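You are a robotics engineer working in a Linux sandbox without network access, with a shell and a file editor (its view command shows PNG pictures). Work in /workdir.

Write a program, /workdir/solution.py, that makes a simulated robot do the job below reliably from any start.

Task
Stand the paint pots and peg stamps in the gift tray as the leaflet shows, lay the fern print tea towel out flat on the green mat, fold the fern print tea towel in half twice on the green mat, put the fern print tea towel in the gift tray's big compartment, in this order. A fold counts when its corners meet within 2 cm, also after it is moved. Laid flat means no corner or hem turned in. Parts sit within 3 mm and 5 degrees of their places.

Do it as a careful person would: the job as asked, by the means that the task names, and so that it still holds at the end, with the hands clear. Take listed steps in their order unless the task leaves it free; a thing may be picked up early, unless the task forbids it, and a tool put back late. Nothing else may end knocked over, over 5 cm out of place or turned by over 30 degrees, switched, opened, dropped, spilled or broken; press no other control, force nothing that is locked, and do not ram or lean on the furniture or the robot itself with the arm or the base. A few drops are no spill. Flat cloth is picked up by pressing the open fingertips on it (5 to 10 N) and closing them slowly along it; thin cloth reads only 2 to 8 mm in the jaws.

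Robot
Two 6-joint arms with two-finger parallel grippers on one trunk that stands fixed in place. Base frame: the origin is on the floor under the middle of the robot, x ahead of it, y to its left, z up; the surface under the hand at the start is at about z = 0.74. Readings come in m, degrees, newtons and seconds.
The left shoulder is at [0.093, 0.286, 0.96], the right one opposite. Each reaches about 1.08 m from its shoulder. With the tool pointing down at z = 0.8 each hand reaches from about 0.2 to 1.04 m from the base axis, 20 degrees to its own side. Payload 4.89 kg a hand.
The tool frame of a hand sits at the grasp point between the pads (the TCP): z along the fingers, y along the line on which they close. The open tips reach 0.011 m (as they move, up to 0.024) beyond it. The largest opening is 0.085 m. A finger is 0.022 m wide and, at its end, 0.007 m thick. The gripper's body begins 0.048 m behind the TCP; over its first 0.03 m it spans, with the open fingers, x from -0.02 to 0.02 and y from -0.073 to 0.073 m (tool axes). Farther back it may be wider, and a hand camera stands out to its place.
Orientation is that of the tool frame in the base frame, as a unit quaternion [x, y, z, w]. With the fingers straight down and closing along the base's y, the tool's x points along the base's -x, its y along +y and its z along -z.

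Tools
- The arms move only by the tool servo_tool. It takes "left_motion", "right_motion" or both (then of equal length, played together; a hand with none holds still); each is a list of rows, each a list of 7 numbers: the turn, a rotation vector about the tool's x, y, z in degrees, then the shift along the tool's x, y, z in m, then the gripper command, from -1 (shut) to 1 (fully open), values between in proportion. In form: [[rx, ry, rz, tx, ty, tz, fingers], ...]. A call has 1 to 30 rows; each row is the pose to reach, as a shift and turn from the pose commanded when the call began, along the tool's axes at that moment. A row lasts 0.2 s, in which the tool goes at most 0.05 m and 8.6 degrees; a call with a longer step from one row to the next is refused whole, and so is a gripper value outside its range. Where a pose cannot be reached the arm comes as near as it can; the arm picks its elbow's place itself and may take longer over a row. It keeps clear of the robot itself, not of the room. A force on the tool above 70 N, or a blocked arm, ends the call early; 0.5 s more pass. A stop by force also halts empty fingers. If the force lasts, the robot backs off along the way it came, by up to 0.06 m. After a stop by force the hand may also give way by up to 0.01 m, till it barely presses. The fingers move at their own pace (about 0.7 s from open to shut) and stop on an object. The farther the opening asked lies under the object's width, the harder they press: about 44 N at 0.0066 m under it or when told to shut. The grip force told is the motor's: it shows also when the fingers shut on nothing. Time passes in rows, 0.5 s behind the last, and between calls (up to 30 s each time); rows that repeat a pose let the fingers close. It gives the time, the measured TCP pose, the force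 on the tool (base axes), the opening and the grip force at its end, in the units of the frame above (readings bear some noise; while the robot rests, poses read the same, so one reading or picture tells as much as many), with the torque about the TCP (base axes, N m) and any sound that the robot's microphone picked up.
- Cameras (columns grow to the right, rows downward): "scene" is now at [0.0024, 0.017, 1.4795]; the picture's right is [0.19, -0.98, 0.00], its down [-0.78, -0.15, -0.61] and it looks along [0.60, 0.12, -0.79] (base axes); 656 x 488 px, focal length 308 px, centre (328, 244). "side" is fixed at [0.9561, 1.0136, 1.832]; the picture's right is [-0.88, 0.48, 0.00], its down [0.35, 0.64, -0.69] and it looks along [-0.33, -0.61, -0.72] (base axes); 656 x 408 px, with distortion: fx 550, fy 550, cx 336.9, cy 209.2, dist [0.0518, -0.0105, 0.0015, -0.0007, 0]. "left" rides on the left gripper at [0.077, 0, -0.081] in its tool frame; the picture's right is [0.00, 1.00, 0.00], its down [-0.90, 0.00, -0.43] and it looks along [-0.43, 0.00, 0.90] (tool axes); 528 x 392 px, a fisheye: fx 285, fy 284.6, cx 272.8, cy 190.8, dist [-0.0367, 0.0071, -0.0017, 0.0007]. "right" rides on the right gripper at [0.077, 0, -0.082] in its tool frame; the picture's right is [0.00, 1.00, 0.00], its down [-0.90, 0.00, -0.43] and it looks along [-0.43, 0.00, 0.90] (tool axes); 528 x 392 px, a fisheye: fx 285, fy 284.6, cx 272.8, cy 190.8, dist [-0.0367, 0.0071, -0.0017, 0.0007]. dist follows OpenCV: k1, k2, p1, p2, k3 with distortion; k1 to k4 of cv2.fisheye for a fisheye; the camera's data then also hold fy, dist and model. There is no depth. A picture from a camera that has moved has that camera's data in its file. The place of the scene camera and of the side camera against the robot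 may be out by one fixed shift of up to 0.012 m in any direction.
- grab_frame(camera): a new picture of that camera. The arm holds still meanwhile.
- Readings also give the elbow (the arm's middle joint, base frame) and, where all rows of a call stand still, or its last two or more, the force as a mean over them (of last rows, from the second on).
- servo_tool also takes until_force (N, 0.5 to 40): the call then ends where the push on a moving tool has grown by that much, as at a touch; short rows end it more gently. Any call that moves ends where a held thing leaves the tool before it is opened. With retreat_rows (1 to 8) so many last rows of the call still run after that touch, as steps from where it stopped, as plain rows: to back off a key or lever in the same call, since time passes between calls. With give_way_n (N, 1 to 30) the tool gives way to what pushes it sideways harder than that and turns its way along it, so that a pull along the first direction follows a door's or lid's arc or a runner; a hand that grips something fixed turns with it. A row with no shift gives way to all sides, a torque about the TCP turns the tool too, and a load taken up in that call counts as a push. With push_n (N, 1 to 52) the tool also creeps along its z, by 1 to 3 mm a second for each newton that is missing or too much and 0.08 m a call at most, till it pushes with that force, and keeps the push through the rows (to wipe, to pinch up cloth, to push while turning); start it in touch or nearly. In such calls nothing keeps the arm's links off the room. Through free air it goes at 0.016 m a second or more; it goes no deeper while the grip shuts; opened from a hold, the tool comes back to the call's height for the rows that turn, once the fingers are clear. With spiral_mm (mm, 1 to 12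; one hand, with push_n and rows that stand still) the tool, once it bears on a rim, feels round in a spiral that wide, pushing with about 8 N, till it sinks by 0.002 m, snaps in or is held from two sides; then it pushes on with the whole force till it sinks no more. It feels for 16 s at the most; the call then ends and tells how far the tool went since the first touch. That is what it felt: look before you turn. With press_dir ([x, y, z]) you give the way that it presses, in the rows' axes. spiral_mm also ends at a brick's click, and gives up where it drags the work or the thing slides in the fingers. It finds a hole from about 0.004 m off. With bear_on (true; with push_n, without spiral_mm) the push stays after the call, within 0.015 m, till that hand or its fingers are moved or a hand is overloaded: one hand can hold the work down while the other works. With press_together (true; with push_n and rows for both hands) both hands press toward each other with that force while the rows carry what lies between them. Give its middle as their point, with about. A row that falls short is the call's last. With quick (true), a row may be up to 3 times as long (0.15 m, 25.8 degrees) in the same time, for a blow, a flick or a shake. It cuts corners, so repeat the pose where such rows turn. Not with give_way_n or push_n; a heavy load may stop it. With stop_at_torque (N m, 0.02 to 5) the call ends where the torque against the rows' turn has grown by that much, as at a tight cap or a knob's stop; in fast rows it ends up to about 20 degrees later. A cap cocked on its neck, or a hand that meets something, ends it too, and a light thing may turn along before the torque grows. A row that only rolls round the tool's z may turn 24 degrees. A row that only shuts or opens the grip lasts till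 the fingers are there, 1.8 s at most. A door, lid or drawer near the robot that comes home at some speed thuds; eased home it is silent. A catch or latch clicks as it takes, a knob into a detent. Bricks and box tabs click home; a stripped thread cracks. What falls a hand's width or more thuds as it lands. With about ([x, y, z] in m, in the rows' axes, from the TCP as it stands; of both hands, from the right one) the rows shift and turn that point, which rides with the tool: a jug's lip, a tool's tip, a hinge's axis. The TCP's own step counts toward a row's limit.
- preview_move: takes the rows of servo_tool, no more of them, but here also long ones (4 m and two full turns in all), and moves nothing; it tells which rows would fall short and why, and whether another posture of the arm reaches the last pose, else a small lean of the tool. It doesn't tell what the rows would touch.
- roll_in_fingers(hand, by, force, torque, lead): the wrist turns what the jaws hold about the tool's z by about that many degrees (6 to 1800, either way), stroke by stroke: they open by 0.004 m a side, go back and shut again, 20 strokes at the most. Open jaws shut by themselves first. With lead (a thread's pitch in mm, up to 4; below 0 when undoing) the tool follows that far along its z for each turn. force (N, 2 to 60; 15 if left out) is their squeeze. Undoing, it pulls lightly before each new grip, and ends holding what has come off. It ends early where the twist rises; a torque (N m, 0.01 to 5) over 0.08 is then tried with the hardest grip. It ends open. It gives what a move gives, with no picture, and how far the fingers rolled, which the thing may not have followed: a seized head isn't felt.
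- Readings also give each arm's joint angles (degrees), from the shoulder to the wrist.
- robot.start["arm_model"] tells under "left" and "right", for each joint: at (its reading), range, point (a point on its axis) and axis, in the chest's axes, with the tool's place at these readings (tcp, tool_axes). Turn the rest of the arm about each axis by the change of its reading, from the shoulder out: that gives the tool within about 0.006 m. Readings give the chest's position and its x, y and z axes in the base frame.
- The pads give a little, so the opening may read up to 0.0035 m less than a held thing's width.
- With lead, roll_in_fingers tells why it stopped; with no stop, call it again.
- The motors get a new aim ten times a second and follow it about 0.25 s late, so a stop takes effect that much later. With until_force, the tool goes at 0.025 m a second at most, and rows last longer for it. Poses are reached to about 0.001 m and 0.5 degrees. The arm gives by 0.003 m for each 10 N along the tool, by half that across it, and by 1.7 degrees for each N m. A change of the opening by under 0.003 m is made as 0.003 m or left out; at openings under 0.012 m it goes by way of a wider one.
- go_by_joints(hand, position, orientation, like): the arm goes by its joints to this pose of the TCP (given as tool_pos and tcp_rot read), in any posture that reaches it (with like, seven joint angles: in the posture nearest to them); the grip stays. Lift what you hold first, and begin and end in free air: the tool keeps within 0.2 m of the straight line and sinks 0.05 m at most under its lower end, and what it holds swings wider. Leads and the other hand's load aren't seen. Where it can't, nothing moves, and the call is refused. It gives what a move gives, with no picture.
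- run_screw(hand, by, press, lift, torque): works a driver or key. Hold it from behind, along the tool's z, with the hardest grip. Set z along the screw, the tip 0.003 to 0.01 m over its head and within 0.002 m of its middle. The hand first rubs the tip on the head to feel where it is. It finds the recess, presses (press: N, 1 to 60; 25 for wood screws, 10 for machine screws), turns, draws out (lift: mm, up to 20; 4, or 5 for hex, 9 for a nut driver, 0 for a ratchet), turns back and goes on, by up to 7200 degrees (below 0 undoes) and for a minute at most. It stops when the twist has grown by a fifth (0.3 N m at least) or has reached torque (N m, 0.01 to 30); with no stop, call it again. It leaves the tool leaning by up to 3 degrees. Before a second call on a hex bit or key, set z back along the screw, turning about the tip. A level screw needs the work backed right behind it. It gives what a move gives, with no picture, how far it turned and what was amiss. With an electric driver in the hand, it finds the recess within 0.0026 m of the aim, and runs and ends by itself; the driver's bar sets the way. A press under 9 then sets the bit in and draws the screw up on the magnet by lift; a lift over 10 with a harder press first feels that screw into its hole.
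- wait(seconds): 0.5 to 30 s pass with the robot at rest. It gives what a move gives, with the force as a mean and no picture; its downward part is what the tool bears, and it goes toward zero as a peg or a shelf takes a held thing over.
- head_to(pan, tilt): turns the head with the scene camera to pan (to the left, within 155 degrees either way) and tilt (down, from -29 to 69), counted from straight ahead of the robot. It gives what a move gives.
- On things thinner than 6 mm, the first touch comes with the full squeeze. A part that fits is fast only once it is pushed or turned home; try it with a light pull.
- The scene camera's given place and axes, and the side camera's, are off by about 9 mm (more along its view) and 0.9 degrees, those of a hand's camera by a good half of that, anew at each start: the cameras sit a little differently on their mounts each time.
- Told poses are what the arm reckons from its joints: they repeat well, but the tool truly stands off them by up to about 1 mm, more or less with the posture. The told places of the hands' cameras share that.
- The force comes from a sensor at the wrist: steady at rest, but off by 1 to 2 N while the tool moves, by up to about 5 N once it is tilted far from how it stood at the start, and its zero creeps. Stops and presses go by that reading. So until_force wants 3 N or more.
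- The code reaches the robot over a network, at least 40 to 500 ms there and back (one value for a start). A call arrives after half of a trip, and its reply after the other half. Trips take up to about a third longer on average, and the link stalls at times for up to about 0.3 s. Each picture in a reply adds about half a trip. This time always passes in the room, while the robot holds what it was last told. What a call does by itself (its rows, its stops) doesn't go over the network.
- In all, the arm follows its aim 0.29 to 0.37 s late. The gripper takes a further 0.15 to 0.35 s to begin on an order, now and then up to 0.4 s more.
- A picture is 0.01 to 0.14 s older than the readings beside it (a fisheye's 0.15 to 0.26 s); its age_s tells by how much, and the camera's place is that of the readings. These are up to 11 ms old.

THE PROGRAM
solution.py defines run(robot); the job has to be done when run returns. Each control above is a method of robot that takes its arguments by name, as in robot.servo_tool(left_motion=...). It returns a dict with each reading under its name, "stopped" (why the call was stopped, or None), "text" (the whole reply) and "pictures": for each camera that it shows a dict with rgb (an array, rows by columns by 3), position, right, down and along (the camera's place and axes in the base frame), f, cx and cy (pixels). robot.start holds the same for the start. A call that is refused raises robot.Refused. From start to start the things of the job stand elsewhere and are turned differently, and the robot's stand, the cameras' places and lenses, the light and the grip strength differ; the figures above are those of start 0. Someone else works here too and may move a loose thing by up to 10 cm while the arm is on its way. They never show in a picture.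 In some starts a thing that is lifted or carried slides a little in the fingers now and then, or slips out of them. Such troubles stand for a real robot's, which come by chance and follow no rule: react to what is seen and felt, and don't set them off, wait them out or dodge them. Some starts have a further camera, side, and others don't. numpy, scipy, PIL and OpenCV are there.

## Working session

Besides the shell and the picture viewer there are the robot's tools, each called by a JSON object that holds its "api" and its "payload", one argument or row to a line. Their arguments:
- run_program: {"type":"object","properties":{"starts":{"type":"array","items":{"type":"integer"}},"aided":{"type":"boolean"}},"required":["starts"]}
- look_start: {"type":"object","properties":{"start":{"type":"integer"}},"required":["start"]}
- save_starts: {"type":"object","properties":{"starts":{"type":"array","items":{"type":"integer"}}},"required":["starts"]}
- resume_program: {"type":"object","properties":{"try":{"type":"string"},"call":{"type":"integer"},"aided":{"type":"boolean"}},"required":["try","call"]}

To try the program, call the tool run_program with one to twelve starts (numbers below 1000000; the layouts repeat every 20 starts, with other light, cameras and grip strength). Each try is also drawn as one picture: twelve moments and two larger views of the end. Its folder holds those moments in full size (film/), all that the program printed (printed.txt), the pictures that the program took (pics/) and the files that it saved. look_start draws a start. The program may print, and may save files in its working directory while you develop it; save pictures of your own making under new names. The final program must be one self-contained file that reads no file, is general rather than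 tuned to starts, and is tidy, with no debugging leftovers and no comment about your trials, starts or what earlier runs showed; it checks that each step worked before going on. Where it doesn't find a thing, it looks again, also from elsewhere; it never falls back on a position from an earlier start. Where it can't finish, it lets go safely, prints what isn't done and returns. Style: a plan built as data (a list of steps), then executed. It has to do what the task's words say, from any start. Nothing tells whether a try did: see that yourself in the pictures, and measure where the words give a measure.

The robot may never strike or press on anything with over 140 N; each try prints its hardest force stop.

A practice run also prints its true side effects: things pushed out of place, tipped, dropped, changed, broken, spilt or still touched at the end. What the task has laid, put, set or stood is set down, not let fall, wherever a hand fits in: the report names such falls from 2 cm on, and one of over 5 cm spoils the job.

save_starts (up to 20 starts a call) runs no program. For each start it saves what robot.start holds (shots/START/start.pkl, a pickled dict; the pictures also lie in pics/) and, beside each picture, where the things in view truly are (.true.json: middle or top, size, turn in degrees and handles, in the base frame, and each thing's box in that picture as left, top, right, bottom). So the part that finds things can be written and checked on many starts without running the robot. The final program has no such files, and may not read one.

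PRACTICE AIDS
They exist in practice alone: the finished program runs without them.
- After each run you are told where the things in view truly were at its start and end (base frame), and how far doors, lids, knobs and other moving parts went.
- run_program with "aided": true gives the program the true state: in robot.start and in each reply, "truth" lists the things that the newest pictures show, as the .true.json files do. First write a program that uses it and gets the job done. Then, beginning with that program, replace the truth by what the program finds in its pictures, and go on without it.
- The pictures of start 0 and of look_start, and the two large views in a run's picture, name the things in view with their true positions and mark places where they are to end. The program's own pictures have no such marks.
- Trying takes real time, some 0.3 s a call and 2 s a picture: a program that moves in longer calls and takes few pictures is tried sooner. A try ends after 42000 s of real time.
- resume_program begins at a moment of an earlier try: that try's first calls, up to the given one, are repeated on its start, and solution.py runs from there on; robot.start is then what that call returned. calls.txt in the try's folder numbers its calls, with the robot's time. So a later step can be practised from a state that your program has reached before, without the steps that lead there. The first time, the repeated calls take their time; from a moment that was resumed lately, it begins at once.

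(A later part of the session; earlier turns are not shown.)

View /workdir/dev/m.png

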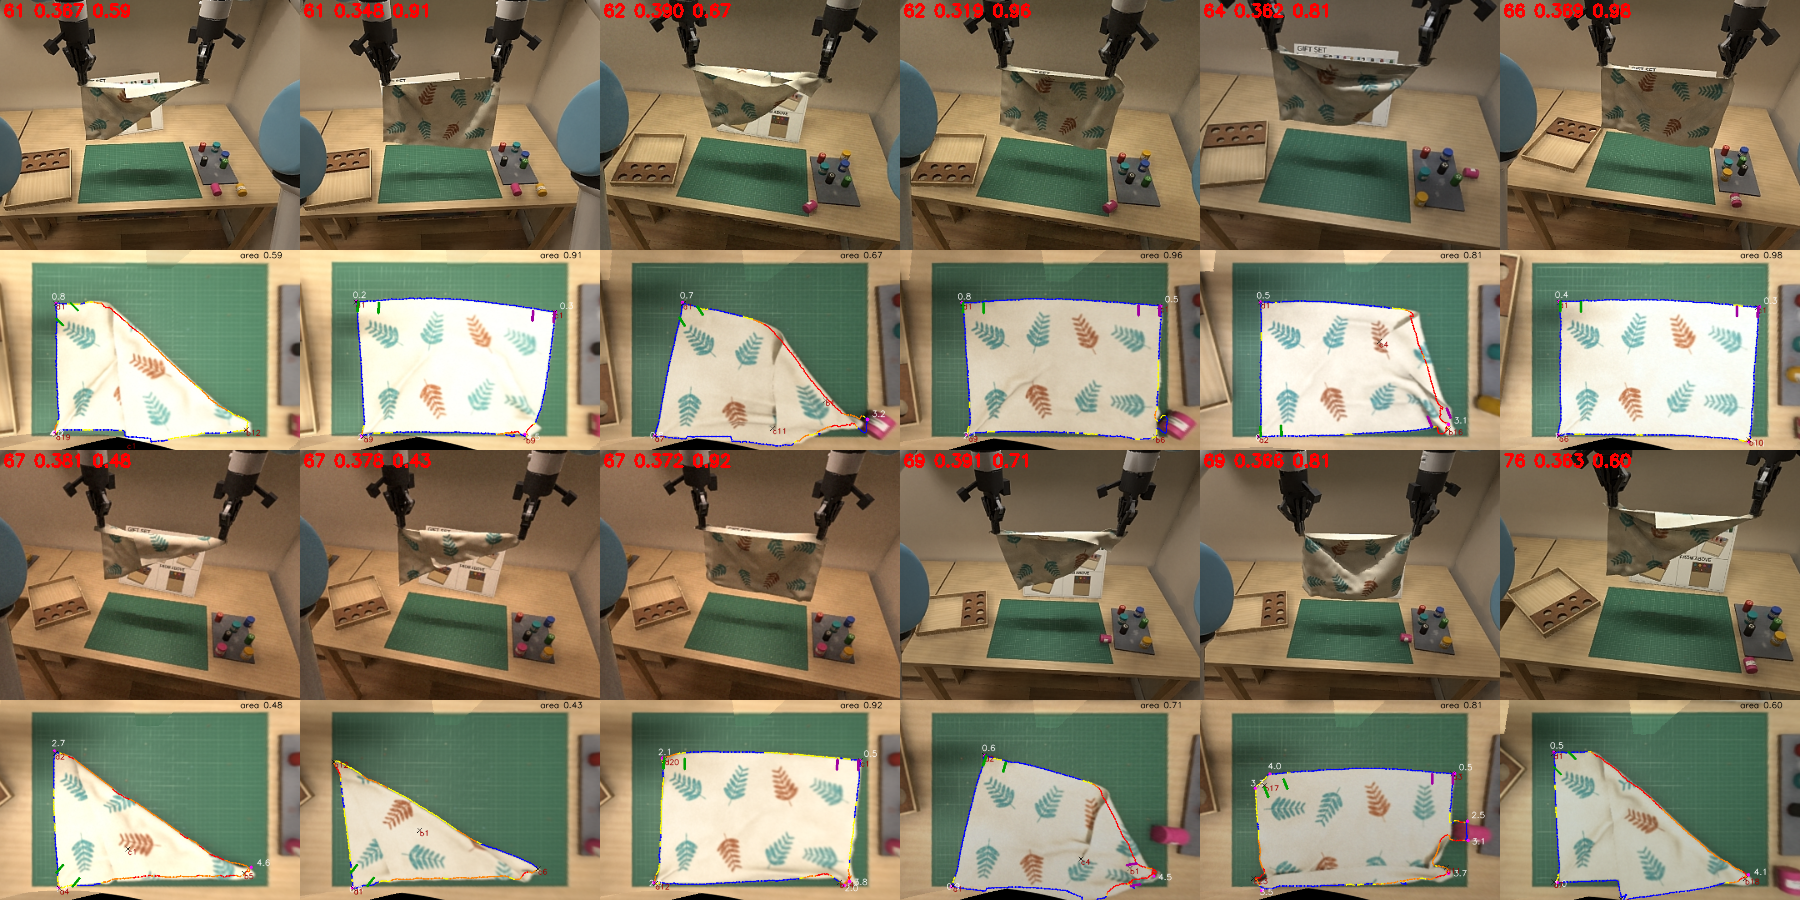

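```bash
cd /workdir && ls && wc -l src/* && cat src/j_cloth.py
```

```text
__pycache__
build.sh
dev
exp
pics
runs
shots
solution.py
src
start0
    88 src/a_head.py
    72 src/b_camera.py
    85 src/base0.py
   156 src/c_rig.py
   151 src/d_mat.py
   211 src/e_parts.py
    89 src/f_tray.py
    89 src/g_bench.py
   398 src/h_pack.py
   169 src/i_towel.py
   340 src/j_cloth.py
   190 src/k_spread.py
   126 src/l_fold.py
    45 src/m_plan.py
    57 src/z_dev.py
    99 src/z_dev2.py
  2365 total
# ---------------------------------------------------------------- handling cloth

SPAN = 0.04  # the opening from which the fingers gather cloth
PRESS = 9.0  # newtons, with which they bear on it
INSET = 0.011  # from a hem to the middle of the fingertips
BRINK = 0.006  # from a corner to the inner face of the finger that is set on it
CAMERA = np.array([0.077, 0.0, -0.081])  # in the tool's frame
EMPTY = 0.0008  # shut fingers that read less hold no cloth
MARGIN = 0.04  # from the mat to the table's front edge
UPRIGHT = np.zeros(2)


class Grip:
    """A pinch: the fingers meet at spot, both moving or only the one that goes along."""

    def __init__(self, spot, along, inward, centred=False, yaw=0.0, span=SPAN, pitch=0.0):
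        self.spot, self.along, self.inward = np.array(spot), unit(along), unit(inward)
        self.centred, self.yaw, self.span, self.pitch = centred, yaw, span, pitch
        self.bulk = 0.0  # the way in which the towel leaves the fingers, counted from their yaw

    @classmethod
    def at_corner(cls, tip, along, inward):
        """A pinch along a hem, which holds the very corner."""
        return cls(tip + (SPAN + BRINK) * along + INSET * inward, along, inward)

    @classmethod
    def across_corner(cls, corner):
        """A pinch whose ridge runs toward the corner's tip, and so leaves no flap."""
        depth = np.clip(0.03 / np.tan(np.radians(corner.angle / 2)), 0.034, 0.06)
        return cls(corner.tip + depth * corner.inward, left_of(corner.inward), corner.inward, centred=True)

    @property
    def start(self):
        """Where the middle between the open fingers is."""
        return self.spot - self.along * self.span / 2 * (not self.centred)


class Cloth:
    """Looks at the towel, pinches it, lifts it and lays it down."""

    def __init__(self, bench):
        self.bench, self.rig = bench, bench.rig
        self.held = {}  # the grip of each hand that holds the towel
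        self.outward = {}
        self.outline = None

    def look(self, nearer=0.0):
        """The towel's outline, from three places above the mat; the view reaches that much nearer to the robot."""
        rig, mat, pictures = self.rig, self.bench.mat, []
        hand = "right" if "left" in self.held else "left"
        if not self.held:
            self.bench.park(OTHER[hand])
        rig.rise(hand, CRUISE)
        for ahead, aside in ((0.04, 0.18), (-0.18, 0.1), (0.0, -0.02 if self.held else -0.06)):
            for back in np.arange(0, 0.2, 0.02):
                axes = tool(0, np.degrees(np.arctan2(back - ahead - nearer, 0.4)) - 12)
                place = at(mat.point([ahead - back, SIDE[hand] * aside]), TABLE + 0.4) - axes @ CAMERA
                if rig.room(hand, place, axes) > 6:
                    break
            rig.go(hand, (place, axes, WIDE), rest=1)
            pictures.append(rig.picture(hand))
        self.outline = Outline(pictures, mat, nearer)
        return self.outline

    def look_at_tray(self):
        bench = self.bench
        return towel_at_tray(bench.look("left", bench.tray.point(COMPARTMENT), 0.3), bench.tray, bench.mat)

    def find(self):
        """The towel's outline; if too little of it is on the mat, it is first fetched from in or beside the tray."""
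        with contextlib.suppress(Trouble):
            if self.look().area > 0.1 * LONG * SHORT:
                return self.outline
        tray, (points, depths) = self.bench.tray, self.look_at_tray()
        local = tray.local(points)
        free = (np.abs(local - COMPARTMENT) < COMPARTMENT_HALF - 0.04).all(1) | (np.abs(local) > tray.half + 0.04).any(1)
        if (depths[free] > 0.012).any():
            grip = Grip(points[np.argmax(depths * free)], direction(tray.yaw), direction(tray.yaw + 90), centred=True)
            axes = self.stance("left", grip)
            if axes is None or self.bench.travel("left", self.touching(grip.spot, axes, SPAN) + 0.09 * UP, axes, SPAN):
                raise Trouble("a hand doesn't get to the towel")
            grip.yaw = yaw_of(axes)
            self.gather({"left": grip})
            self.put_down()
        return self.look()

    def stance(self, hand, grip):
        """Tool axes for a pinch, as upright and as near the grip's yaw as the arm allows; None if out of reach."""
        yaw = grip.yaw + wrap(heading(grip.along) + 90 - grip.yaw, 180)
        for pitch in grip.pitch + np.array([0, 8, -8, 16, -16, 24, -24]):
            for axes in (tool(yaw, pitch), tool(wrap(yaw + 180), pitch)):
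                rooms = (self.rig.room(hand, self.touching(spot, axes, 0.0) + lift * UP, axes)
                         for spot, lift in ((grip.start, 0.09), (grip.spot, 0.0)))
                if abs(yaw_of(axes)) < max(135, abs(grip.yaw) + 10) and all(room > 4 for room in rooms):
                    return axes
        return None

    def aloft(self, hand, tips, yaw, lean=UPRIGHT):
        """The pose with the fingertips at a place, leaning as told or as nearly so as the arm allows."""
        choices = []
        for slant in sorted(range(-36, 61, 6), key=abs):
            axes = leaning([slant, 0]) @ leaning(lean) @ tool(yaw, self.held[hand].pitch)
            place = tips - tip_reach(0.0) * axes[:, 2]
            choices.append((self.rig.room(hand, place, axes), place, axes))
            if choices[-1][0] > 12:
                break
        return max(choices, key=lambda choice: choice[0])[1:]

    def tips(self, hand):
        place, axes = self.rig.aim[hand]
        return place + tip_reach(0.0) * axes[:, 2]

    def touching(self, spot, axes, opening):
        """Where the TCP is with the fingertips on the table at a spot."""
        return at(spot, TABLE + 0.011 * abs(axes[2, 0])) - tip_reach(opening) * axes[:, 2]

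    def approach(self, hand, grip, axes):
        """Brings the open fingers over a grip, and corrects the grip by a close look."""
        rig = self.rig
        if axes is None or rig.go(hand, (self.touching(grip.start, axes, SPAN) + 0.09 * UP, axes, grip.span), rest=1):
            raise Trouble("a hand doesn't get to the towel")
        shift = self.outline.shift(rig.picture(hand), grip.start, self.bench.mat)
        if shift is None:
            raise Trouble("the towel isn't where it was")
        grip.spot, grip.yaw = grip.spot + shift, yaw_of(axes)
        grip.bulk = heading(grip.inward + grip.along * (not grip.centred)) - grip.yaw

    def pinch(self, grips):
        for hand in sorted(grips):
            self.approach(hand, grips[hand], self.stance(hand, grips[hand]))
        self.gather(grips)

    def press(self, grips, force):
        """Sets the open fingertips of one hand or both on the cloth under them."""
        rig = self.rig
        places = {h: self.touching(grip.start, rig.aim[h][1], grip.span) for h, grip in grips.items()}
        if rig.move(**{h: (place + 0.02 * UP,) for h, place in places.items()}):
            raise Trouble("a hand doesn't get to the towel")
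        rig.move(step=0.005, options={"until_force": 5}, **{h: (place + 0.003 * UP,) for h, place in places.items()})
        rig.move(rest=1, options={"push_n": force}, **{h: (None,) for h in grips})

    def gather(self, grips):
        """Presses the fingertips on the cloth and closes them along it."""
        rig = self.rig
        self.press(grips, PRESS)
        tracks = {}
        for hand, grip in grips.items():
            poses = []
            for share in (0.25, 0.5, 0.75, 1.0):
                poses += [(None, None, grip.span * (1 - share))]
                poses += [(rig.aim[hand][0] + at(share * (grip.spot - grip.start), 0.0),)] * (not grip.centred)
            tracks[hand] = rig.track(hand, poses + [(None,)])
            self.outward[hand] = -np.sign(grip.along @ rig.aim[hand][1][:2, 1])
        rig.play(tracks, push_n=PRESS)
        if any(rig.width(hand) < EMPTY for hand in grips):
            self.release(*grips)
            raise Trouble("the fingers didn't get hold of the towel")
        self.held.update(grips)

    def iron(self, grips):
        """Draws a hem out by its corners; then the inner fingers hold them down while the outer ones stroke them flat."""
        rig, tracks = self.rig, {}
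        for hand, grip in sorted(grips.items()):
            self.approach(hand, grip, leaning(-1.5 * grip.inward) @ self.stance(hand, grip))
        self.press(grips, PRESS)
        pull = -0.011 * sum(grip.inward for grip in grips.values())
        for hand, grip in grips.items():
            drawn = rig.aim[hand][0] + at(pull - 0.009 * grip.inward, 0.0)
            stroke = [(drawn + at((grip.span - opening) / 2 * grip.inward, tip_reach(opening) - tip_reach(grip.span)), None, opening)
                      for opening in np.linspace(grip.span, 0.08, 15)]
            tracks[hand] = rig.track(hand, stroke, step=0.006)
        rig.play(tracks, push_n=PRESS)
        self.release(*grips, opening=0.08)

    def slide(self, hand, grip, goal):
        """Presses the open fingertips on all layers, and slides them along the mat till the grip's spot is at a goal."""
        rig = self.rig
        self.approach(hand, grip, self.stance(hand, grip))
        self.press({hand: grip}, 5.0)
        rig.go(hand, (rig.aim[hand][0] + at(goal - grip.spot, 0.0),), step=0.008, rest=1, push_n=5.0)
        self.release(hand, opening=grip.span)

    def clasp(self, spots, way, overhang=0.024):
        """Takes the end that stands out over the table's edge by its faces: the lower fingers rise under it at two spots."""
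        rig, tracks = self.rig, {}
        for hand, spot in spots.items():
            grip = Grip(spot, way, way, True, heading(way) - 90 * SIDE[hand])
            axes = leaning(38 * way) @ tool(grip.yaw)
            under = -axes[:, 1] * np.sign(axes[2, 1])

            def jaw(out, height, opening):
                """The pose with the lower pad's tip that far outside the edge, and that high."""
                return at(spot - out * way, TABLE + height) - under * opening / 2 - tip_reach(opening) * axes[:, 2], axes, opening

            if rig.go(hand, jaw(overhang + 0.006, 0.1, 0.07)):
                raise Trouble("a hand doesn't get to the towel")
            poses = [jaw(overhang + 0.011, -0.028, 0.07), jaw(0.008, -0.028, 0.07), jaw(0.006, -0.012, 0.07), jaw(0.004, 0.003, 0.07)]
            for wider, opening in ((0.07, 0.05), (0.05, 0.03), (0.03, 0.012), (0.012, 0.0)):
                poses += [jaw(0.004, 0.003, wider)[:2] + (opening,), jaw(0.004, 0.003, max(opening, 0.003))[:2] + (opening,)]
            tracks[hand] = rig.track(hand, poses, step=0.02) + poses[-1:] * 2
            self.held[hand] = grip
        self.check(rig.play(tracks))

    def check(self, stopped):
        """Makes sure that a move went through with the cloth still in the fingers."""
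        if any(self.rig.width(hand) < EMPTY for hand in self.held):
            raise Trouble("the towel isn't in the fingers")
        if stopped:
            raise Trouble("a hand didn't get there with the towel")

    def release(self, *hands, opening=SPAN):
        """Opens the fingers and lifts them off."""
        rig = self.rig
        rig.move(rest=1, **{h: (None, None, opening) for h in hands})
        clear = {h: (rig.aim[h][0] - 0.07 * rig.aim[h][1][:, 2],) for h in hands}
        if rig.move(step=0.025, **clear):
            rig.move(step=0.025, **clear)
        self.held = {h: grip for h, grip in self.held.items() if h not in hands}

    def smooth_out(self):
        """Lets go by undoing the pinch: the loose end is swept under the outer finger, which draws the ridge flat."""
        rig, tracks = self.rig, {}
        for hand in (h for h, grip in self.held.items() if not grip.centred):
            axes, spot = rig.aim[hand][1], self.tips(hand)[:2]
            way = self.outward[hand] * unit(axes[:2, 1])

            def pose(out, lift, opening=0.0):
                return (self.touching(spot + out * way, axes, opening) + lift * UP,)

            poses = [pose(0, 0.02), pose(-0.006, 0.011), pose(-0.012, 0.005), pose(-0.014, 0.001), pose(-0.014, 0.001), pose(0, 0.001)]
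            for opening in np.linspace(0, SPAN, 5)[1:]:
                poses += [pose(opening / 2, 0.001, opening), (None, None, opening)]
            tracks[hand] = rig.track(hand, poses)
        if tracks:
            rig.play(tracks)
        self.release(*self.held)

    def trail(self, hand):
        """Lets the towel hang from one hand, and draws it out along the mat toward that hand's side."""
        rig, mat, side, grip = self.rig, self.bench.mat, SIDE[hand], self.held[hand]
        self.bench.park(OTHER[hand])
        yaw = wrap(-90 * side - grip.bulk)
        yaw = yaw if abs(yaw) < 120 else wrap(yaw + 180)
        ahead = min(0.0, 0.72 - mat.centre[0])
        top, *way_down = (self.aloft(hand, at(mat.point([ahead, aside * side]), TABLE + height), yaw)
                          for aside, height in ((-0.15, 0.535), (-0.12, 0.49), (0.05, 0.32), (0.25, 0.12), (0.3, 0.09)))
        halfway = self.aloft(hand, at((self.tips(hand) + top[0]) / 2, TABLE + 0.33), (yaw + grip.yaw) / 2)
        grip.yaw = yaw
        self.check(rig.go(hand, halfway, top, step=0.035, rest=4))
        self.check(rig.go(hand, *way_down, step=0.03))

    def middle(self):
        return np.mean([self.tips(h) for h in self.held], axis=0)

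    def bar(self):
        """From the right hand's fingertips to the left one's."""
        return (self.tips("left") - self.tips("right"))[:2]

    def spread(self):
        return float(np.linalg.norm(self.bar()))

    def swing(self, middle, height, angle=0.0, scale=1.0, lean=UPRIGHT, step=0.03, rest=0):
        """Moves the hands that hold the cloth like the ends of a bar, which turns by an angle and grows by a scale."""
        hands, centre, goal = sorted(self.held), self.middle(), at(middle, TABLE + height)

        def tips(hand, share):
            arm = (self.tips(hand) - centre) * [1 + share * (scale - 1), 1 + share * (scale - 1), 1 - share]
            return centre + share * (goal - centre) + turn("z", share * angle) @ arm

        first = {h: self.rig.aim[h][1] for h in hands}
        for grip in self.held.values():
            limit = max(150, abs(grip.yaw))
            grip.yaw = np.clip(grip.yaw + angle, -limit, limit)
        last = {h: self.aloft(h, tips(h, 1.0), self.held[h].yaw, lean)[1] for h in hands}
        turning = max(10 * Rotation.from_matrix(first[h].T @ between(first[h], last[h], 0.1)).magnitude() for h in hands)
        longest = max(distance(tips(h, 0.0), tips(h, 0.1)) for h in hands) * 10
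        rows = int(max(longest / step, turning / 0.12)) + 1
        tracks = {h: [] for h in hands}
        for hand in hands:
            for share in np.r_[np.linspace(0, 1, rows + 1)[1:], [1.0] * rest]:
                axes = between(first[hand], last[hand], share)
                tracks[hand].append((tips(hand, share) - tip_reach(0.0) * axes[:, 2], axes, 0.0))
        self.check(self.rig.play(tracks))

    def stretch(self, longest):
        """Draws the hands apart till the cloth between them is taut, or they are that far apart."""
        rig = self.rig
        way, slack = unit(self.tips("left") - self.tips("right")), longest - self.spread()
        if slack > 0.004 and rig.move(step=0.0025, options={"until_force": 3.5},
                                      **{h: (rig.aim[h][0] + SIDE[h] * way * slack / 2,) for h in HANDS}):
            rig.move(**{h: (rig.aim[h][0] - SIDE[h] * way * 0.002,) for h in HANDS})
        self.check(None)

    def hoist(self):
        """Hangs the towel between both hands, taut, over the middle of the mat; gives how far apart they are."""
        mat = self.bench.mat
        near = mat.point([min(0.0, 0.72 - mat.centre[0]), 0.0])
        self.swing((self.middle()[:2] + near) / 2, 0.17, scale=0.96)
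        self.swing(near, LONG + 0.01, wrap(mat.yaw + 90 - heading(self.bar())), rest=2)
        self.stretch(np.hypot(LONG, SHORT) - 0.02)
        return self.spread()

    def lay_out(self, away, depth, end, floor=0.0):
        """Lays down what hangs that deep so that it trails: away from the robot (1) over the table's edge, or toward it (-1)."""
        mat = self.bench.mat
        if away > 0:
            drag = end[0] + mat.half[0] + MARGIN + 0.025 - depth
            course = (drag, -0.03), (drag + 0.075, 0.065), (0.03, 0.06)
        else:
            drag = min(mat.half[0] - 0.025 - end[0] - depth, 0.09)
            course = (drag, -0.025), (0.01 + drag / 2, 0.015), (0.015, 0.06)
        for k, (to_drag, laid) in enumerate(course):
            spot = mat.point([end[0] - away * (depth - laid + to_drag), end[1]])
            self.swing(spot, floor + depth - laid, step=0.02 if k else 0.03, rest=0 if k else 3)
        self.swing(mat.point(end), floor + 0.022, step=0.02, rest=1)

    def free_empty_hands(self):
        for hand in [h for h in self.held if self.rig.width(h) < EMPTY]:
            self.release(hand)

    def put_down(self):
        """Lowers what the hands still hold onto the mat and lets go."""
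        rig, mat = self.rig, self.bench.mat
        self.free_empty_hands()
        if len(self.held) == 1:
            hand = next(iter(self.held))
            self.bench.park(OTHER[hand])
            tips = self.tips(hand)
            spot = mat.point(np.clip(mat.local(tips), [-0.03, -0.1], [0.03, 0.1]))
            high = max(tips[2], TABLE + 0.4 * (distance(spot, tips[:2]) > 0.15))
            way = at(tips, high), at(spot, high), at(spot, TABLE + 0.04)
            rig.go(hand, *(self.aloft(hand, place, self.held[hand].yaw) for place in way), step=0.03)
        elif self.held:
            shift = at(mat.centre - self.middle()[:2], 0.0)
            rig.move(step=0.03, **{h: (rig.aim[h][0] + shift,) for h in HANDS})
            rig.move(step=0.03, **{h: (rig.aim[h][0] + (TABLE + 0.04 - self.tips(h)[2]) * UP,) for h in HANDS})
        if self.held:
            self.release(*self.held)
```

```bash
cd /workdir && cat src/k_spread.py
```

```text
# ---------------------------------------------------------------- spreading the towel

SPREAD_STEPS = 40
OPEN = 0.86 * LONG * SHORT  # the area from which the towel's four sides show

Move = collections.namedtuple("Move", "cost grips then")  # pinches by hand, and what is done with them


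class Spreader:
    """Goes hand over hand from corner to corner till the towel lies open, then lays it by a long hem till it is flat."""

    def __init__(self, cloth):
        self.cloth, self.bench = cloth, cloth.bench
        self.chance = np.random.default_rng(0)
        self.sequels = None  # lists the moves for the free hand while the other one holds on
        self.shunned = []
        self.lays = self.lays_in_a_row = self.strokes_left = 0

    def is_flat(self, outline, gap=0.01, shortfall=0.0045):
        """Whether the towel lies on the mat at its full size, with no hem or corner turned in."""
        mat, slack = self.bench.mat, 0.001 * np.clip(self.lays - 2, 0, 5)
        return bool(outline.area > (0.99 - 2 * (shortfall + slack)) * LONG * SHORT and outline.gaps().max() < gap + slack
                    and (outline.sides() > np.array([SHORT, SHORT, LONG, LONG]) - shortfall - slack).all()
                    and (np.abs(mat.local(outline.frame())) < mat.half).all())

    def doubt(self, corner):
        """The cost of relying on a corner; chance keeps a choice that leads nowhere from being made again and again."""
        shunned = sum(distance(corner.tip, spot) < 0.09 for spot in self.shunned)
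        return min(corner.flaw, 4) + 3 * shunned + self.chance.uniform(0, 0.4)

    def any_corners(self, outline, hands):
        """Moves that begin anew, with the towel hanging from one corner."""
        for corner in outline.corners:
            for hand in hands:
                across = SIDE[hand] * self.bench.mat.local(corner.tip)[1] < 0
                cost = 20 + self.doubt(corner) - 8 * distance(corner.tip, outline.centre) + across
                yield Move(cost, {hand: Grip.across_corner(corner)}, self.hang)

    def far_ends(self, outline, holder):
        """Moves that take the corner which hung lowest."""
        for corner in outline.corners:
            length = distance(at(corner.tip, TABLE), self.cloth.tips(holder))
            yield Move(10 + self.doubt(corner) / 2 - 30 * length, {OTHER[holder]: Grip.across_corner(corner)}, self.lay_by_diagonal)

    def hem_ends(self, outline, holder):
        """Moves that take a neighbour of the corner held, best the one along the long hem."""
        for corner in outline.corners:
            length = distance(at(corner.tip, TABLE), self.cloth.tips(holder))
            cost = self.doubt(corner) + min(abs(length - 0.39) / 0.04, 1.5 + abs(length - 0.26) / 0.04)
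            if cost < 5.5:
                yield Move(cost, {OTHER[holder]: Grip.across_corner(corner)}, self.lay_by_hem)

    def long_hems(self, outline):
        """Moves that lay the open towel once more, best by the long hem whose corners are bare; the third one turns it over."""
        frame = outline.frame()
        for first, last in zip(frame, np.roll(frame, -1, 0)):
            along, grips = unit(last - first), {}
            if abs(along[1]) < 0.8 or distance(first, last) < LONG - 0.07:
                continue
            cost = float(along[1] < 0) + self.chance.uniform(0, 0.5)
            for end, way in ((first, along), (last, -along)):
                corner = outline.corner_near(end)
                flaw = min(corner.flaw, 4) + distance(corner.tip, end) / 0.015
                grip = Grip.at_corner(corner.tip, way, left_of(along)) if flaw < 3.5 else Grip.across_corner(corner)
                grips["left" if way[1] < 0 else "right"], cost = grip, cost + flaw
            turn_over = -1 if self.lays_in_a_row == 2 else 1
            yield Move(cost, grips, functools.partial(self.lay_flat, away=turn_over * np.sign(along[1])))

    def is_feasible(self, move):
        """Whether the pinches lie on the mat, within reach and clear of the other hand; turns them to suit the move."""
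        cloth, mat = self.cloth, self.bench.mat
        if len({*move.grips, *cloth.held}) == 2:
            left, right = (move.grips[h].spot if h in move.grips else cloth.tips(h)[:2] for h in HANDS)
            if distance(left, right) < 0.17 or left[1] - right[1] < 0.05:
                return False
            for hand, grip in move.grips.items():
                grip.yaw = wrap(heading(left - right) - 90 - 25 * SIDE[hand])
        return all((np.abs(mat.local(grip.start)) < mat.half + 0.005).all() and cloth.stance(hand, grip) is not None
                   for hand, grip in move.grips.items())

    def hand_over(self, keeper):
        if OTHER[keeper] in self.cloth.held:
            self.shunned = [self.cloth.tips(OTHER[keeper])[:2]]
            self.cloth.release(OTHER[keeper])

    def hang(self, keeper):
        self.hand_over(keeper)
        self.cloth.trail(keeper)
        self.sequels, self.shunned, self.lays_in_a_row = self.far_ends, [], 0

    def lay_by_diagonal(self, keeper):
        if self.cloth.hoist() < 0.32:
            return self.hang(keeper)
        self.lay_triangle(keeper)

    def lay_triangle(self, keeper):
        """Leaves the towel folded along a diagonal, with its other two corners standing out."""
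        self.cloth.lay_out(1, 0.265, [0.1, 0.0])
        self.hand_over(keeper)
        self.sequels = self.hem_ends

    def lay_by_hem(self, keeper):
        """Draws the towel out toward the robot, which bares its far corners; the hands' spread tells which side they hold."""
        cloth = self.cloth
        spread = cloth.hoist()
        if spread > 0.41:
            self.lay_triangle(keeper)
        elif spread > 0.29:
            cloth.lay_out(-1, 0.275, [-0.155, 0.0])
            cloth.release(*HANDS)
        else:
            cloth.lay_out(-1, 0.28, [-0.21, -0.08 * SIDE[keeper]], floor=0.12)
            self.hand_over(keeper)
            cloth.swing(self.bench.mat.point([-0.19, 0.2 * SIDE[keeper]]), 0.1)
            self.sequels = self.hem_ends

    def lay_flat(self, keeper, away):
        cloth = self.cloth
        if not 0.29 < cloth.hoist() < LONG - 0.015:
            return self.hang(keeper)
        cloth.lay_out(away, SHORT - 2 * INSET, [away * (SHORT / 2 - INSET) - 0.018, 0.0])
        cloth.smooth_out()
        self.lays, self.lays_in_a_row, self.strokes_left = self.lays + 1, self.lays_in_a_row + 1, 3

    def iron(self, outline):
        """Irons the corners of the far hem, then those of the near one, then once more those of the worse one."""
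        frame, grips = outline.frame(), {}
        local = self.bench.mat.local(frame) - self.bench.mat.local(frame.mean(0))
        hem = {3: 1, 2: -1, 1: local[outline.gaps().argmax(), 0]}[self.strokes_left]
        self.strokes_left -= 1
        for k in np.flatnonzero(hem * local[:, 0] > 0):
            inward = unit(unit(frame[k - 1] - frame[k]) + unit(frame[k - 3] - frame[k]))
            grips["left" if local[k, 1] > 0 else "right"] = Grip(frame[k] + 0.055 * inward, inward, inward, centred=True, span=0.016)
        if len(grips) == 2 and self.is_feasible(Move(0, grips, None)):
            self.cloth.iron(grips)

    def advance(self):
        """Looks, and makes the next move; tells whether the towel lies flat."""
        cloth = self.cloth
        holder = next(iter(cloth.held), None)
        if holder and self.sequels is None:
            self.hang(holder)
        outline = cloth.look() if holder else cloth.find()
        if holder and outline.area > OPEN:
            cloth.release(holder)
            return False
        if holder:
            moves = [*self.sequels(outline, holder), *self.any_corners(outline, [OTHER[holder]])]
        elif self.strokes_left < 2 and self.is_flat(outline):
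            return True
        elif self.strokes_left and self.is_flat(outline, gap=0.026, shortfall=0.04):
            self.iron(outline)
            return False
        else:
            moves = [*self.any_corners(outline, HANDS)]
            moves += self.long_hems(outline) if outline.area > 0.8 * OPEN and self.lays_in_a_row < 5 else []
        move = next(filter(self.is_feasible, sorted(moves, key=lambda move: move.cost)), None)
        if move is None:
            self.sequels = None
            raise Trouble("no corner of the towel is within reach")
        keeper = list(move.grips)[-1]
        if len(move.grips) + len(cloth.held) == 1:
            self.bench.park(OTHER[keeper])
        self.shunned += [grip.start for grip in move.grips.values()]
        self.strokes_left = 0
        cloth.pinch(move.grips)
        self.sequels, self.shunned = None, []
        move.then(keeper)
        return False

    def spread(self):
        """Lays the towel out flat on the mat."""
        cloth, troubles = self.cloth, 0
        self.sequels, self.shunned, self.lays_in_a_row = None, [], 0
        for _ in range(SPREAD_STEPS):
            try:
                if self.advance():
                    return
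                troubles = 0
            except Trouble as trouble:
                print(f"{trouble}; looking again")
                troubles += 1
                cloth.free_empty_hands()
                if troubles % 3 == 0 or len(cloth.held) == 2:
                    cloth.put_down()
                elif troubles % 3 == 2:
                    self.sequels = None
        raise Trouble("the towel doesn't lie flat")
```

```bash
cd /workdir && cat src/l_fold.py src/m_plan.py
```

```text
# ---------------------------------------------------------------- folding the towel and putting it in the tray

OVERHANG = 0.024  # how far the strip's end is laid out over the table's edge
DEEP = 0.036  # the same for the second crease, where the fingers have to reach the inner layers too
NEARER = 0.07  # how much nearer than usual a look has to reach to see that end


def fits(outline, width, length):
    """Whether an outline is a rectangle whose sides lie within the (least, most) of a width and a length."""
    least, most = np.array([width, width, length, length]).T
    return bool((least < outline.sides()).all() and (outline.sides() < most).all() and outline.gaps().max() < 0.02)


def is_strip(outline):
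    return fits(outline, (0.128, 0.158), (0.415, 0.452))


def is_quarter(outline):
    return fits(outline, (0.128, 0.165), (0.204, 0.231))


def is_stowed(points):
    """Whether the towel's points, in the tray's axes, fill a quarter's rectangle inside the big compartment."""
    if len(points) < 100 or (np.abs(points - COMPARTMENT) > COMPARTMENT_HALF + 0.01).any(1).mean() > 0.005:
        return False
    width, length = sorted(cv2.minAreaRect(points.astype(np.float32))[1])
    return 0.128 < width < 0.178 and 0.195 < length < 0.242 and cv2.contourArea(cv2.convexHull(points.astype(np.float32))) > 0.88 * width * length


class Folder:
    """Folds by pinching up both ends of the middle line and drawing the hanging halves onto the mat together."""

    def __init__(self, cloth):
        self.cloth, self.rig, self.bench = cloth, cloth.rig, cloth.bench

    def side(self, angle):
        """The middle and the outward normal of the towel's side that faces most nearly that way on the mat."""
        frame, way = self.cloth.outline.frame(), direction(self.bench.mat.yaw + angle)
        sides = [((first + last) / 2, left_of(unit(first - last))) for first, last in zip(frame, np.roll(frame, -1, 0))]
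        return max(sides, key=lambda side: side[1] @ way)

    def aside(self):
        """How far to the left on the mat the strip lies, where both arms reach its ends."""
        centre = self.bench.mat.centre
        return min(np.interp(centre[0], [0.68, 0.78], [0.0, 0.08]) - centre[1], 0.14)

    def to_edge(self, overhang=OVERHANG):
        """Slides the towel toward the robot till its near side stands out over the table's edge; gives the middle there."""
        mat, (near, outward) = self.bench.mat, self.side(180)
        spot = mat.point([-mat.half[0] - MARGIN, self.aside()])
        grip = Grip(near - (overhang + 0.016) * outward, left_of(outward), -outward, centred=True, span=0.075)
        self.cloth.slide("left", grip, spot + 0.016 * direction(mat.yaw))
        return spot

    def first(self):
        """Brings the long hems together, and lays the strip lengthwise with its near end out over the table's edge."""
        cloth, mat, span = self.cloth, self.bench.mat, 0.07
        (left, outward), (right, _) = self.side(90), self.side(-90)
        cloth.pinch({hand: Grip(end - 0.016 * SIDE[hand] * outward, left_of(outward), -SIDE[hand] * outward, True, heading(outward), span)
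                     for hand, end in zip(HANDS, (left, right))})
        spread, depth, edge = cloth.spread(), (SHORT - span) / 2, -mat.half[0] - MARGIN
        cloth.swing(cloth.middle(), 0.03)
        cloth.stretch(spread + 0.025)
        cloth.swing(cloth.middle(), depth + 0.04, rest=2)
        cloth.swing(mat.point([edge - 0.04, 0.0]), depth + 0.04, wrap(mat.yaw + 90 - heading(cloth.bar())))
        cloth.swing(mat.point([edge - 0.04, 0.0]), 0.025, rest=2)
        cloth.swing(mat.point([edge + depth + 0.055, 0.0]), 0.018, step=0.015)
        ahead, aside = edge + LONG / 2, self.aside() - 0.055
        cloth.swing(mat.point([edge + depth + 0.08, 0.0]), depth + 0.045, step=0.015)
        cloth.swing(mat.point([ahead, aside + 0.177]), depth + 0.045, -90, rest=2)
        for to_go, height in ((0.175, depth + 0.02), (0.08, depth - 0.014), (0.022, 0.036), (0.004, 0.018)):
            cloth.swing(mat.point([ahead, aside + to_go]), height, step=0.015)
        cloth.swing(mat.point([ahead - OVERHANG, aside]), 0.013, lean=25 * direction(mat.yaw + 90), step=0.008)
        cloth.release(*HANDS, opening=0.026)
        if not is_strip(cloth.look(NEARER)):
            raise Trouble("the corners of the fold don't meet")

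    def far_end_shift(self, far, way, drawn):
        """How far the strip's far end lies off the place it was drawn to, as both hands see it."""
        shifts = [self.cloth.outline.shift(self.rig.picture(hand), far + SIDE[hand] * SHORT / 5 * left_of(way), self.bench.mat, drawn, 0.04)
                  for hand in HANDS]
        return np.mean([shift for shift in shifts if shift is not None] or [np.zeros(2)], axis=0)

    def second(self):
        """Takes the strip's near end, draws the strip in and lays that end on the far one."""
        cloth, mat = self.cloth, self.bench.mat
        if mat.local(self.side(180)[0])[0] > -mat.half[0] - MARGIN - OVERHANG / 2:
            self.to_edge()
            cloth.look(NEARER)
        (far, _), (left, outward), (right, inward) = self.side(0), self.side(90), self.side(-90)
        way, edge = left_of(unit(inward - outward)), (mat.point([-mat.half[0] - MARGIN, 0.0]), direction(mat.yaw + 90))
        spots = {"left": crossing((left - 0.016 * outward, way), edge), "right": crossing((right - 0.014 * inward, way), edge)}
        cloth.clasp(spots, direction(mat.yaw))
        skew, reach = wrap(heading(way) + 90 - heading(cloth.bar())), (far - cloth.middle()[:2]) @ way
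        drawn = (np.clip(0.8 - mat.centre[0], 0.05, 0.11) - mat.local(far)[0]) * way
        start, half = cloth.middle()[:2] + drawn, reach - LONG / 2 - 0.01
        cloth.swing(start, 0.012, lean=25 * way, step=0.015)
        for along, height, lean in ((0.5, 0.48, 15), (1.0, 0.82, 0)):
            cloth.swing(start + along * half * way, 0.018 + height * half, skew / 2, lean=lean * way, step=0.02, rest=1)
        shift = self.far_end_shift(far, way, drawn)
        askew = np.degrees(shift @ left_of(way) / LONG)
        for along, height, lean in ((1.6, 0.44, -15), (1.95, 0.14, -25), (2.06, 0.0, -30)):
            spot = start + along * half * way + min(along - 0.8, 1) * shift
            cloth.swing(spot, 0.018 + height * half, (skew + askew) / 3, lean=lean * way, step=0.02)
        cloth.release(*HANDS, opening=0.03)
        if not is_quarter(cloth.look()):
            raise Trouble("the corners of the fold don't meet")

    def stow(self):
        """Slides the second crease over the table's edge, takes it and draws the towel over the rim into the big compartment."""
        cloth, mat, tray = self.cloth, self.bench.mat, self.bench.tray
        length = cloth.outline.sides()[2:].mean()
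        cloth.clasp({"left": self.to_edge(DEEP)}, direction(mat.yaw), DEEP)
        depth, way = length - DEEP + 0.002, direction(90 + wrap(tray.yaw - 90, 180))
        rim, lean = tray.point(COMPARTMENT) - tray.half[0] * way, -25 * way
        cloth.swing(cloth.middle()[:2] + 0.15 * depth * direction(mat.yaw), 0.5 * depth, step=0.02)
        cloth.swing(cloth.middle()[:2] + 0.4 * depth * direction(mat.yaw), depth + 0.07, step=0.02)
        cloth.swing(rim - 0.15 * way, depth + 0.07, heading(way) - mat.yaw, lean=lean, rest=3)
        for along, height in ((-0.145, depth), (-0.04, depth - 0.04), (0.04, 0.075), (0.15, 0.05)):
            cloth.swing(rim + along * way, height, lean=lean, step=0.015)
        cloth.swing(tray.point(COMPARTMENT) + (depth - length / 2 - 0.002) * way, 0.02, lean=lean, step=0.012)
        cloth.release("left", opening=0.024)
        if not is_stowed(tray.local(cloth.look_at_tray()[0])):
            raise Trouble("the towel doesn't lie neatly in the big compartment")


# ---------------------------------------------------------------- the plan

SETBACKS = 10  # how many failed steps are made good before the robot gives up

Step = collections.namedtuple("Step", "what action needs", defaults=[None])  # needs tests the towel's outline


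def make_plan(bench, cloth):
    packer, spreader, folder = Packer(bench), Spreader(cloth), Folder(cloth)
    return [
        Step("find the mat and the tray", bench.get_bearings),
        *(Step(f"stand the {name} in its hole", functools.partial(packer.pack, name)) for name in HOLES),
        Step("check that every part sits in its hole", packer.review),
        Step("lay the towel out flat on the mat", spreader.spread),
        Step("fold the towel in half", folder.first, spreader.is_flat),
        Step("fold the towel in half again", folder.second, is_strip),
        Step("find the tray again", packer.review, is_quarter),
        Step("put the towel in the big compartment", folder.stow, is_quarter),
        Step("take the hands away", bench.stand_back)]


def recover(plan, index, bench, cloth):
    """Lets go after a failed step, and gives the latest step up to it for which the towel is fit."""
    outline = None
    with contextlib.suppress(Trouble):
        cloth.put_down()
        bench.let_go()
        outline = cloth.look(NEARER) if plan[index].needs else None
    while plan[index].needs and not (outline and plan[index].needs(outline)):
        index -= 1
    return index


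def run(robot):
    bench = Bench(robot)
    cloth = Cloth(bench)
    plan, index, setbacks = make_plan(bench, cloth), 0, 0
    while index < len(plan) and setbacks <= SETBACKS:
        try:
            plan[index].action()
            index += 1
        except Trouble as trouble:
            print(f"Couldn't {plan[index].what}: {trouble}.")
            index, setbacks = recover(plan, index, bench, cloth), setbacks + 1
    print("Not done: " + "; ".join(step.what for step in plan[index:]) + "." if plan[index:] else "The job is done.")
```

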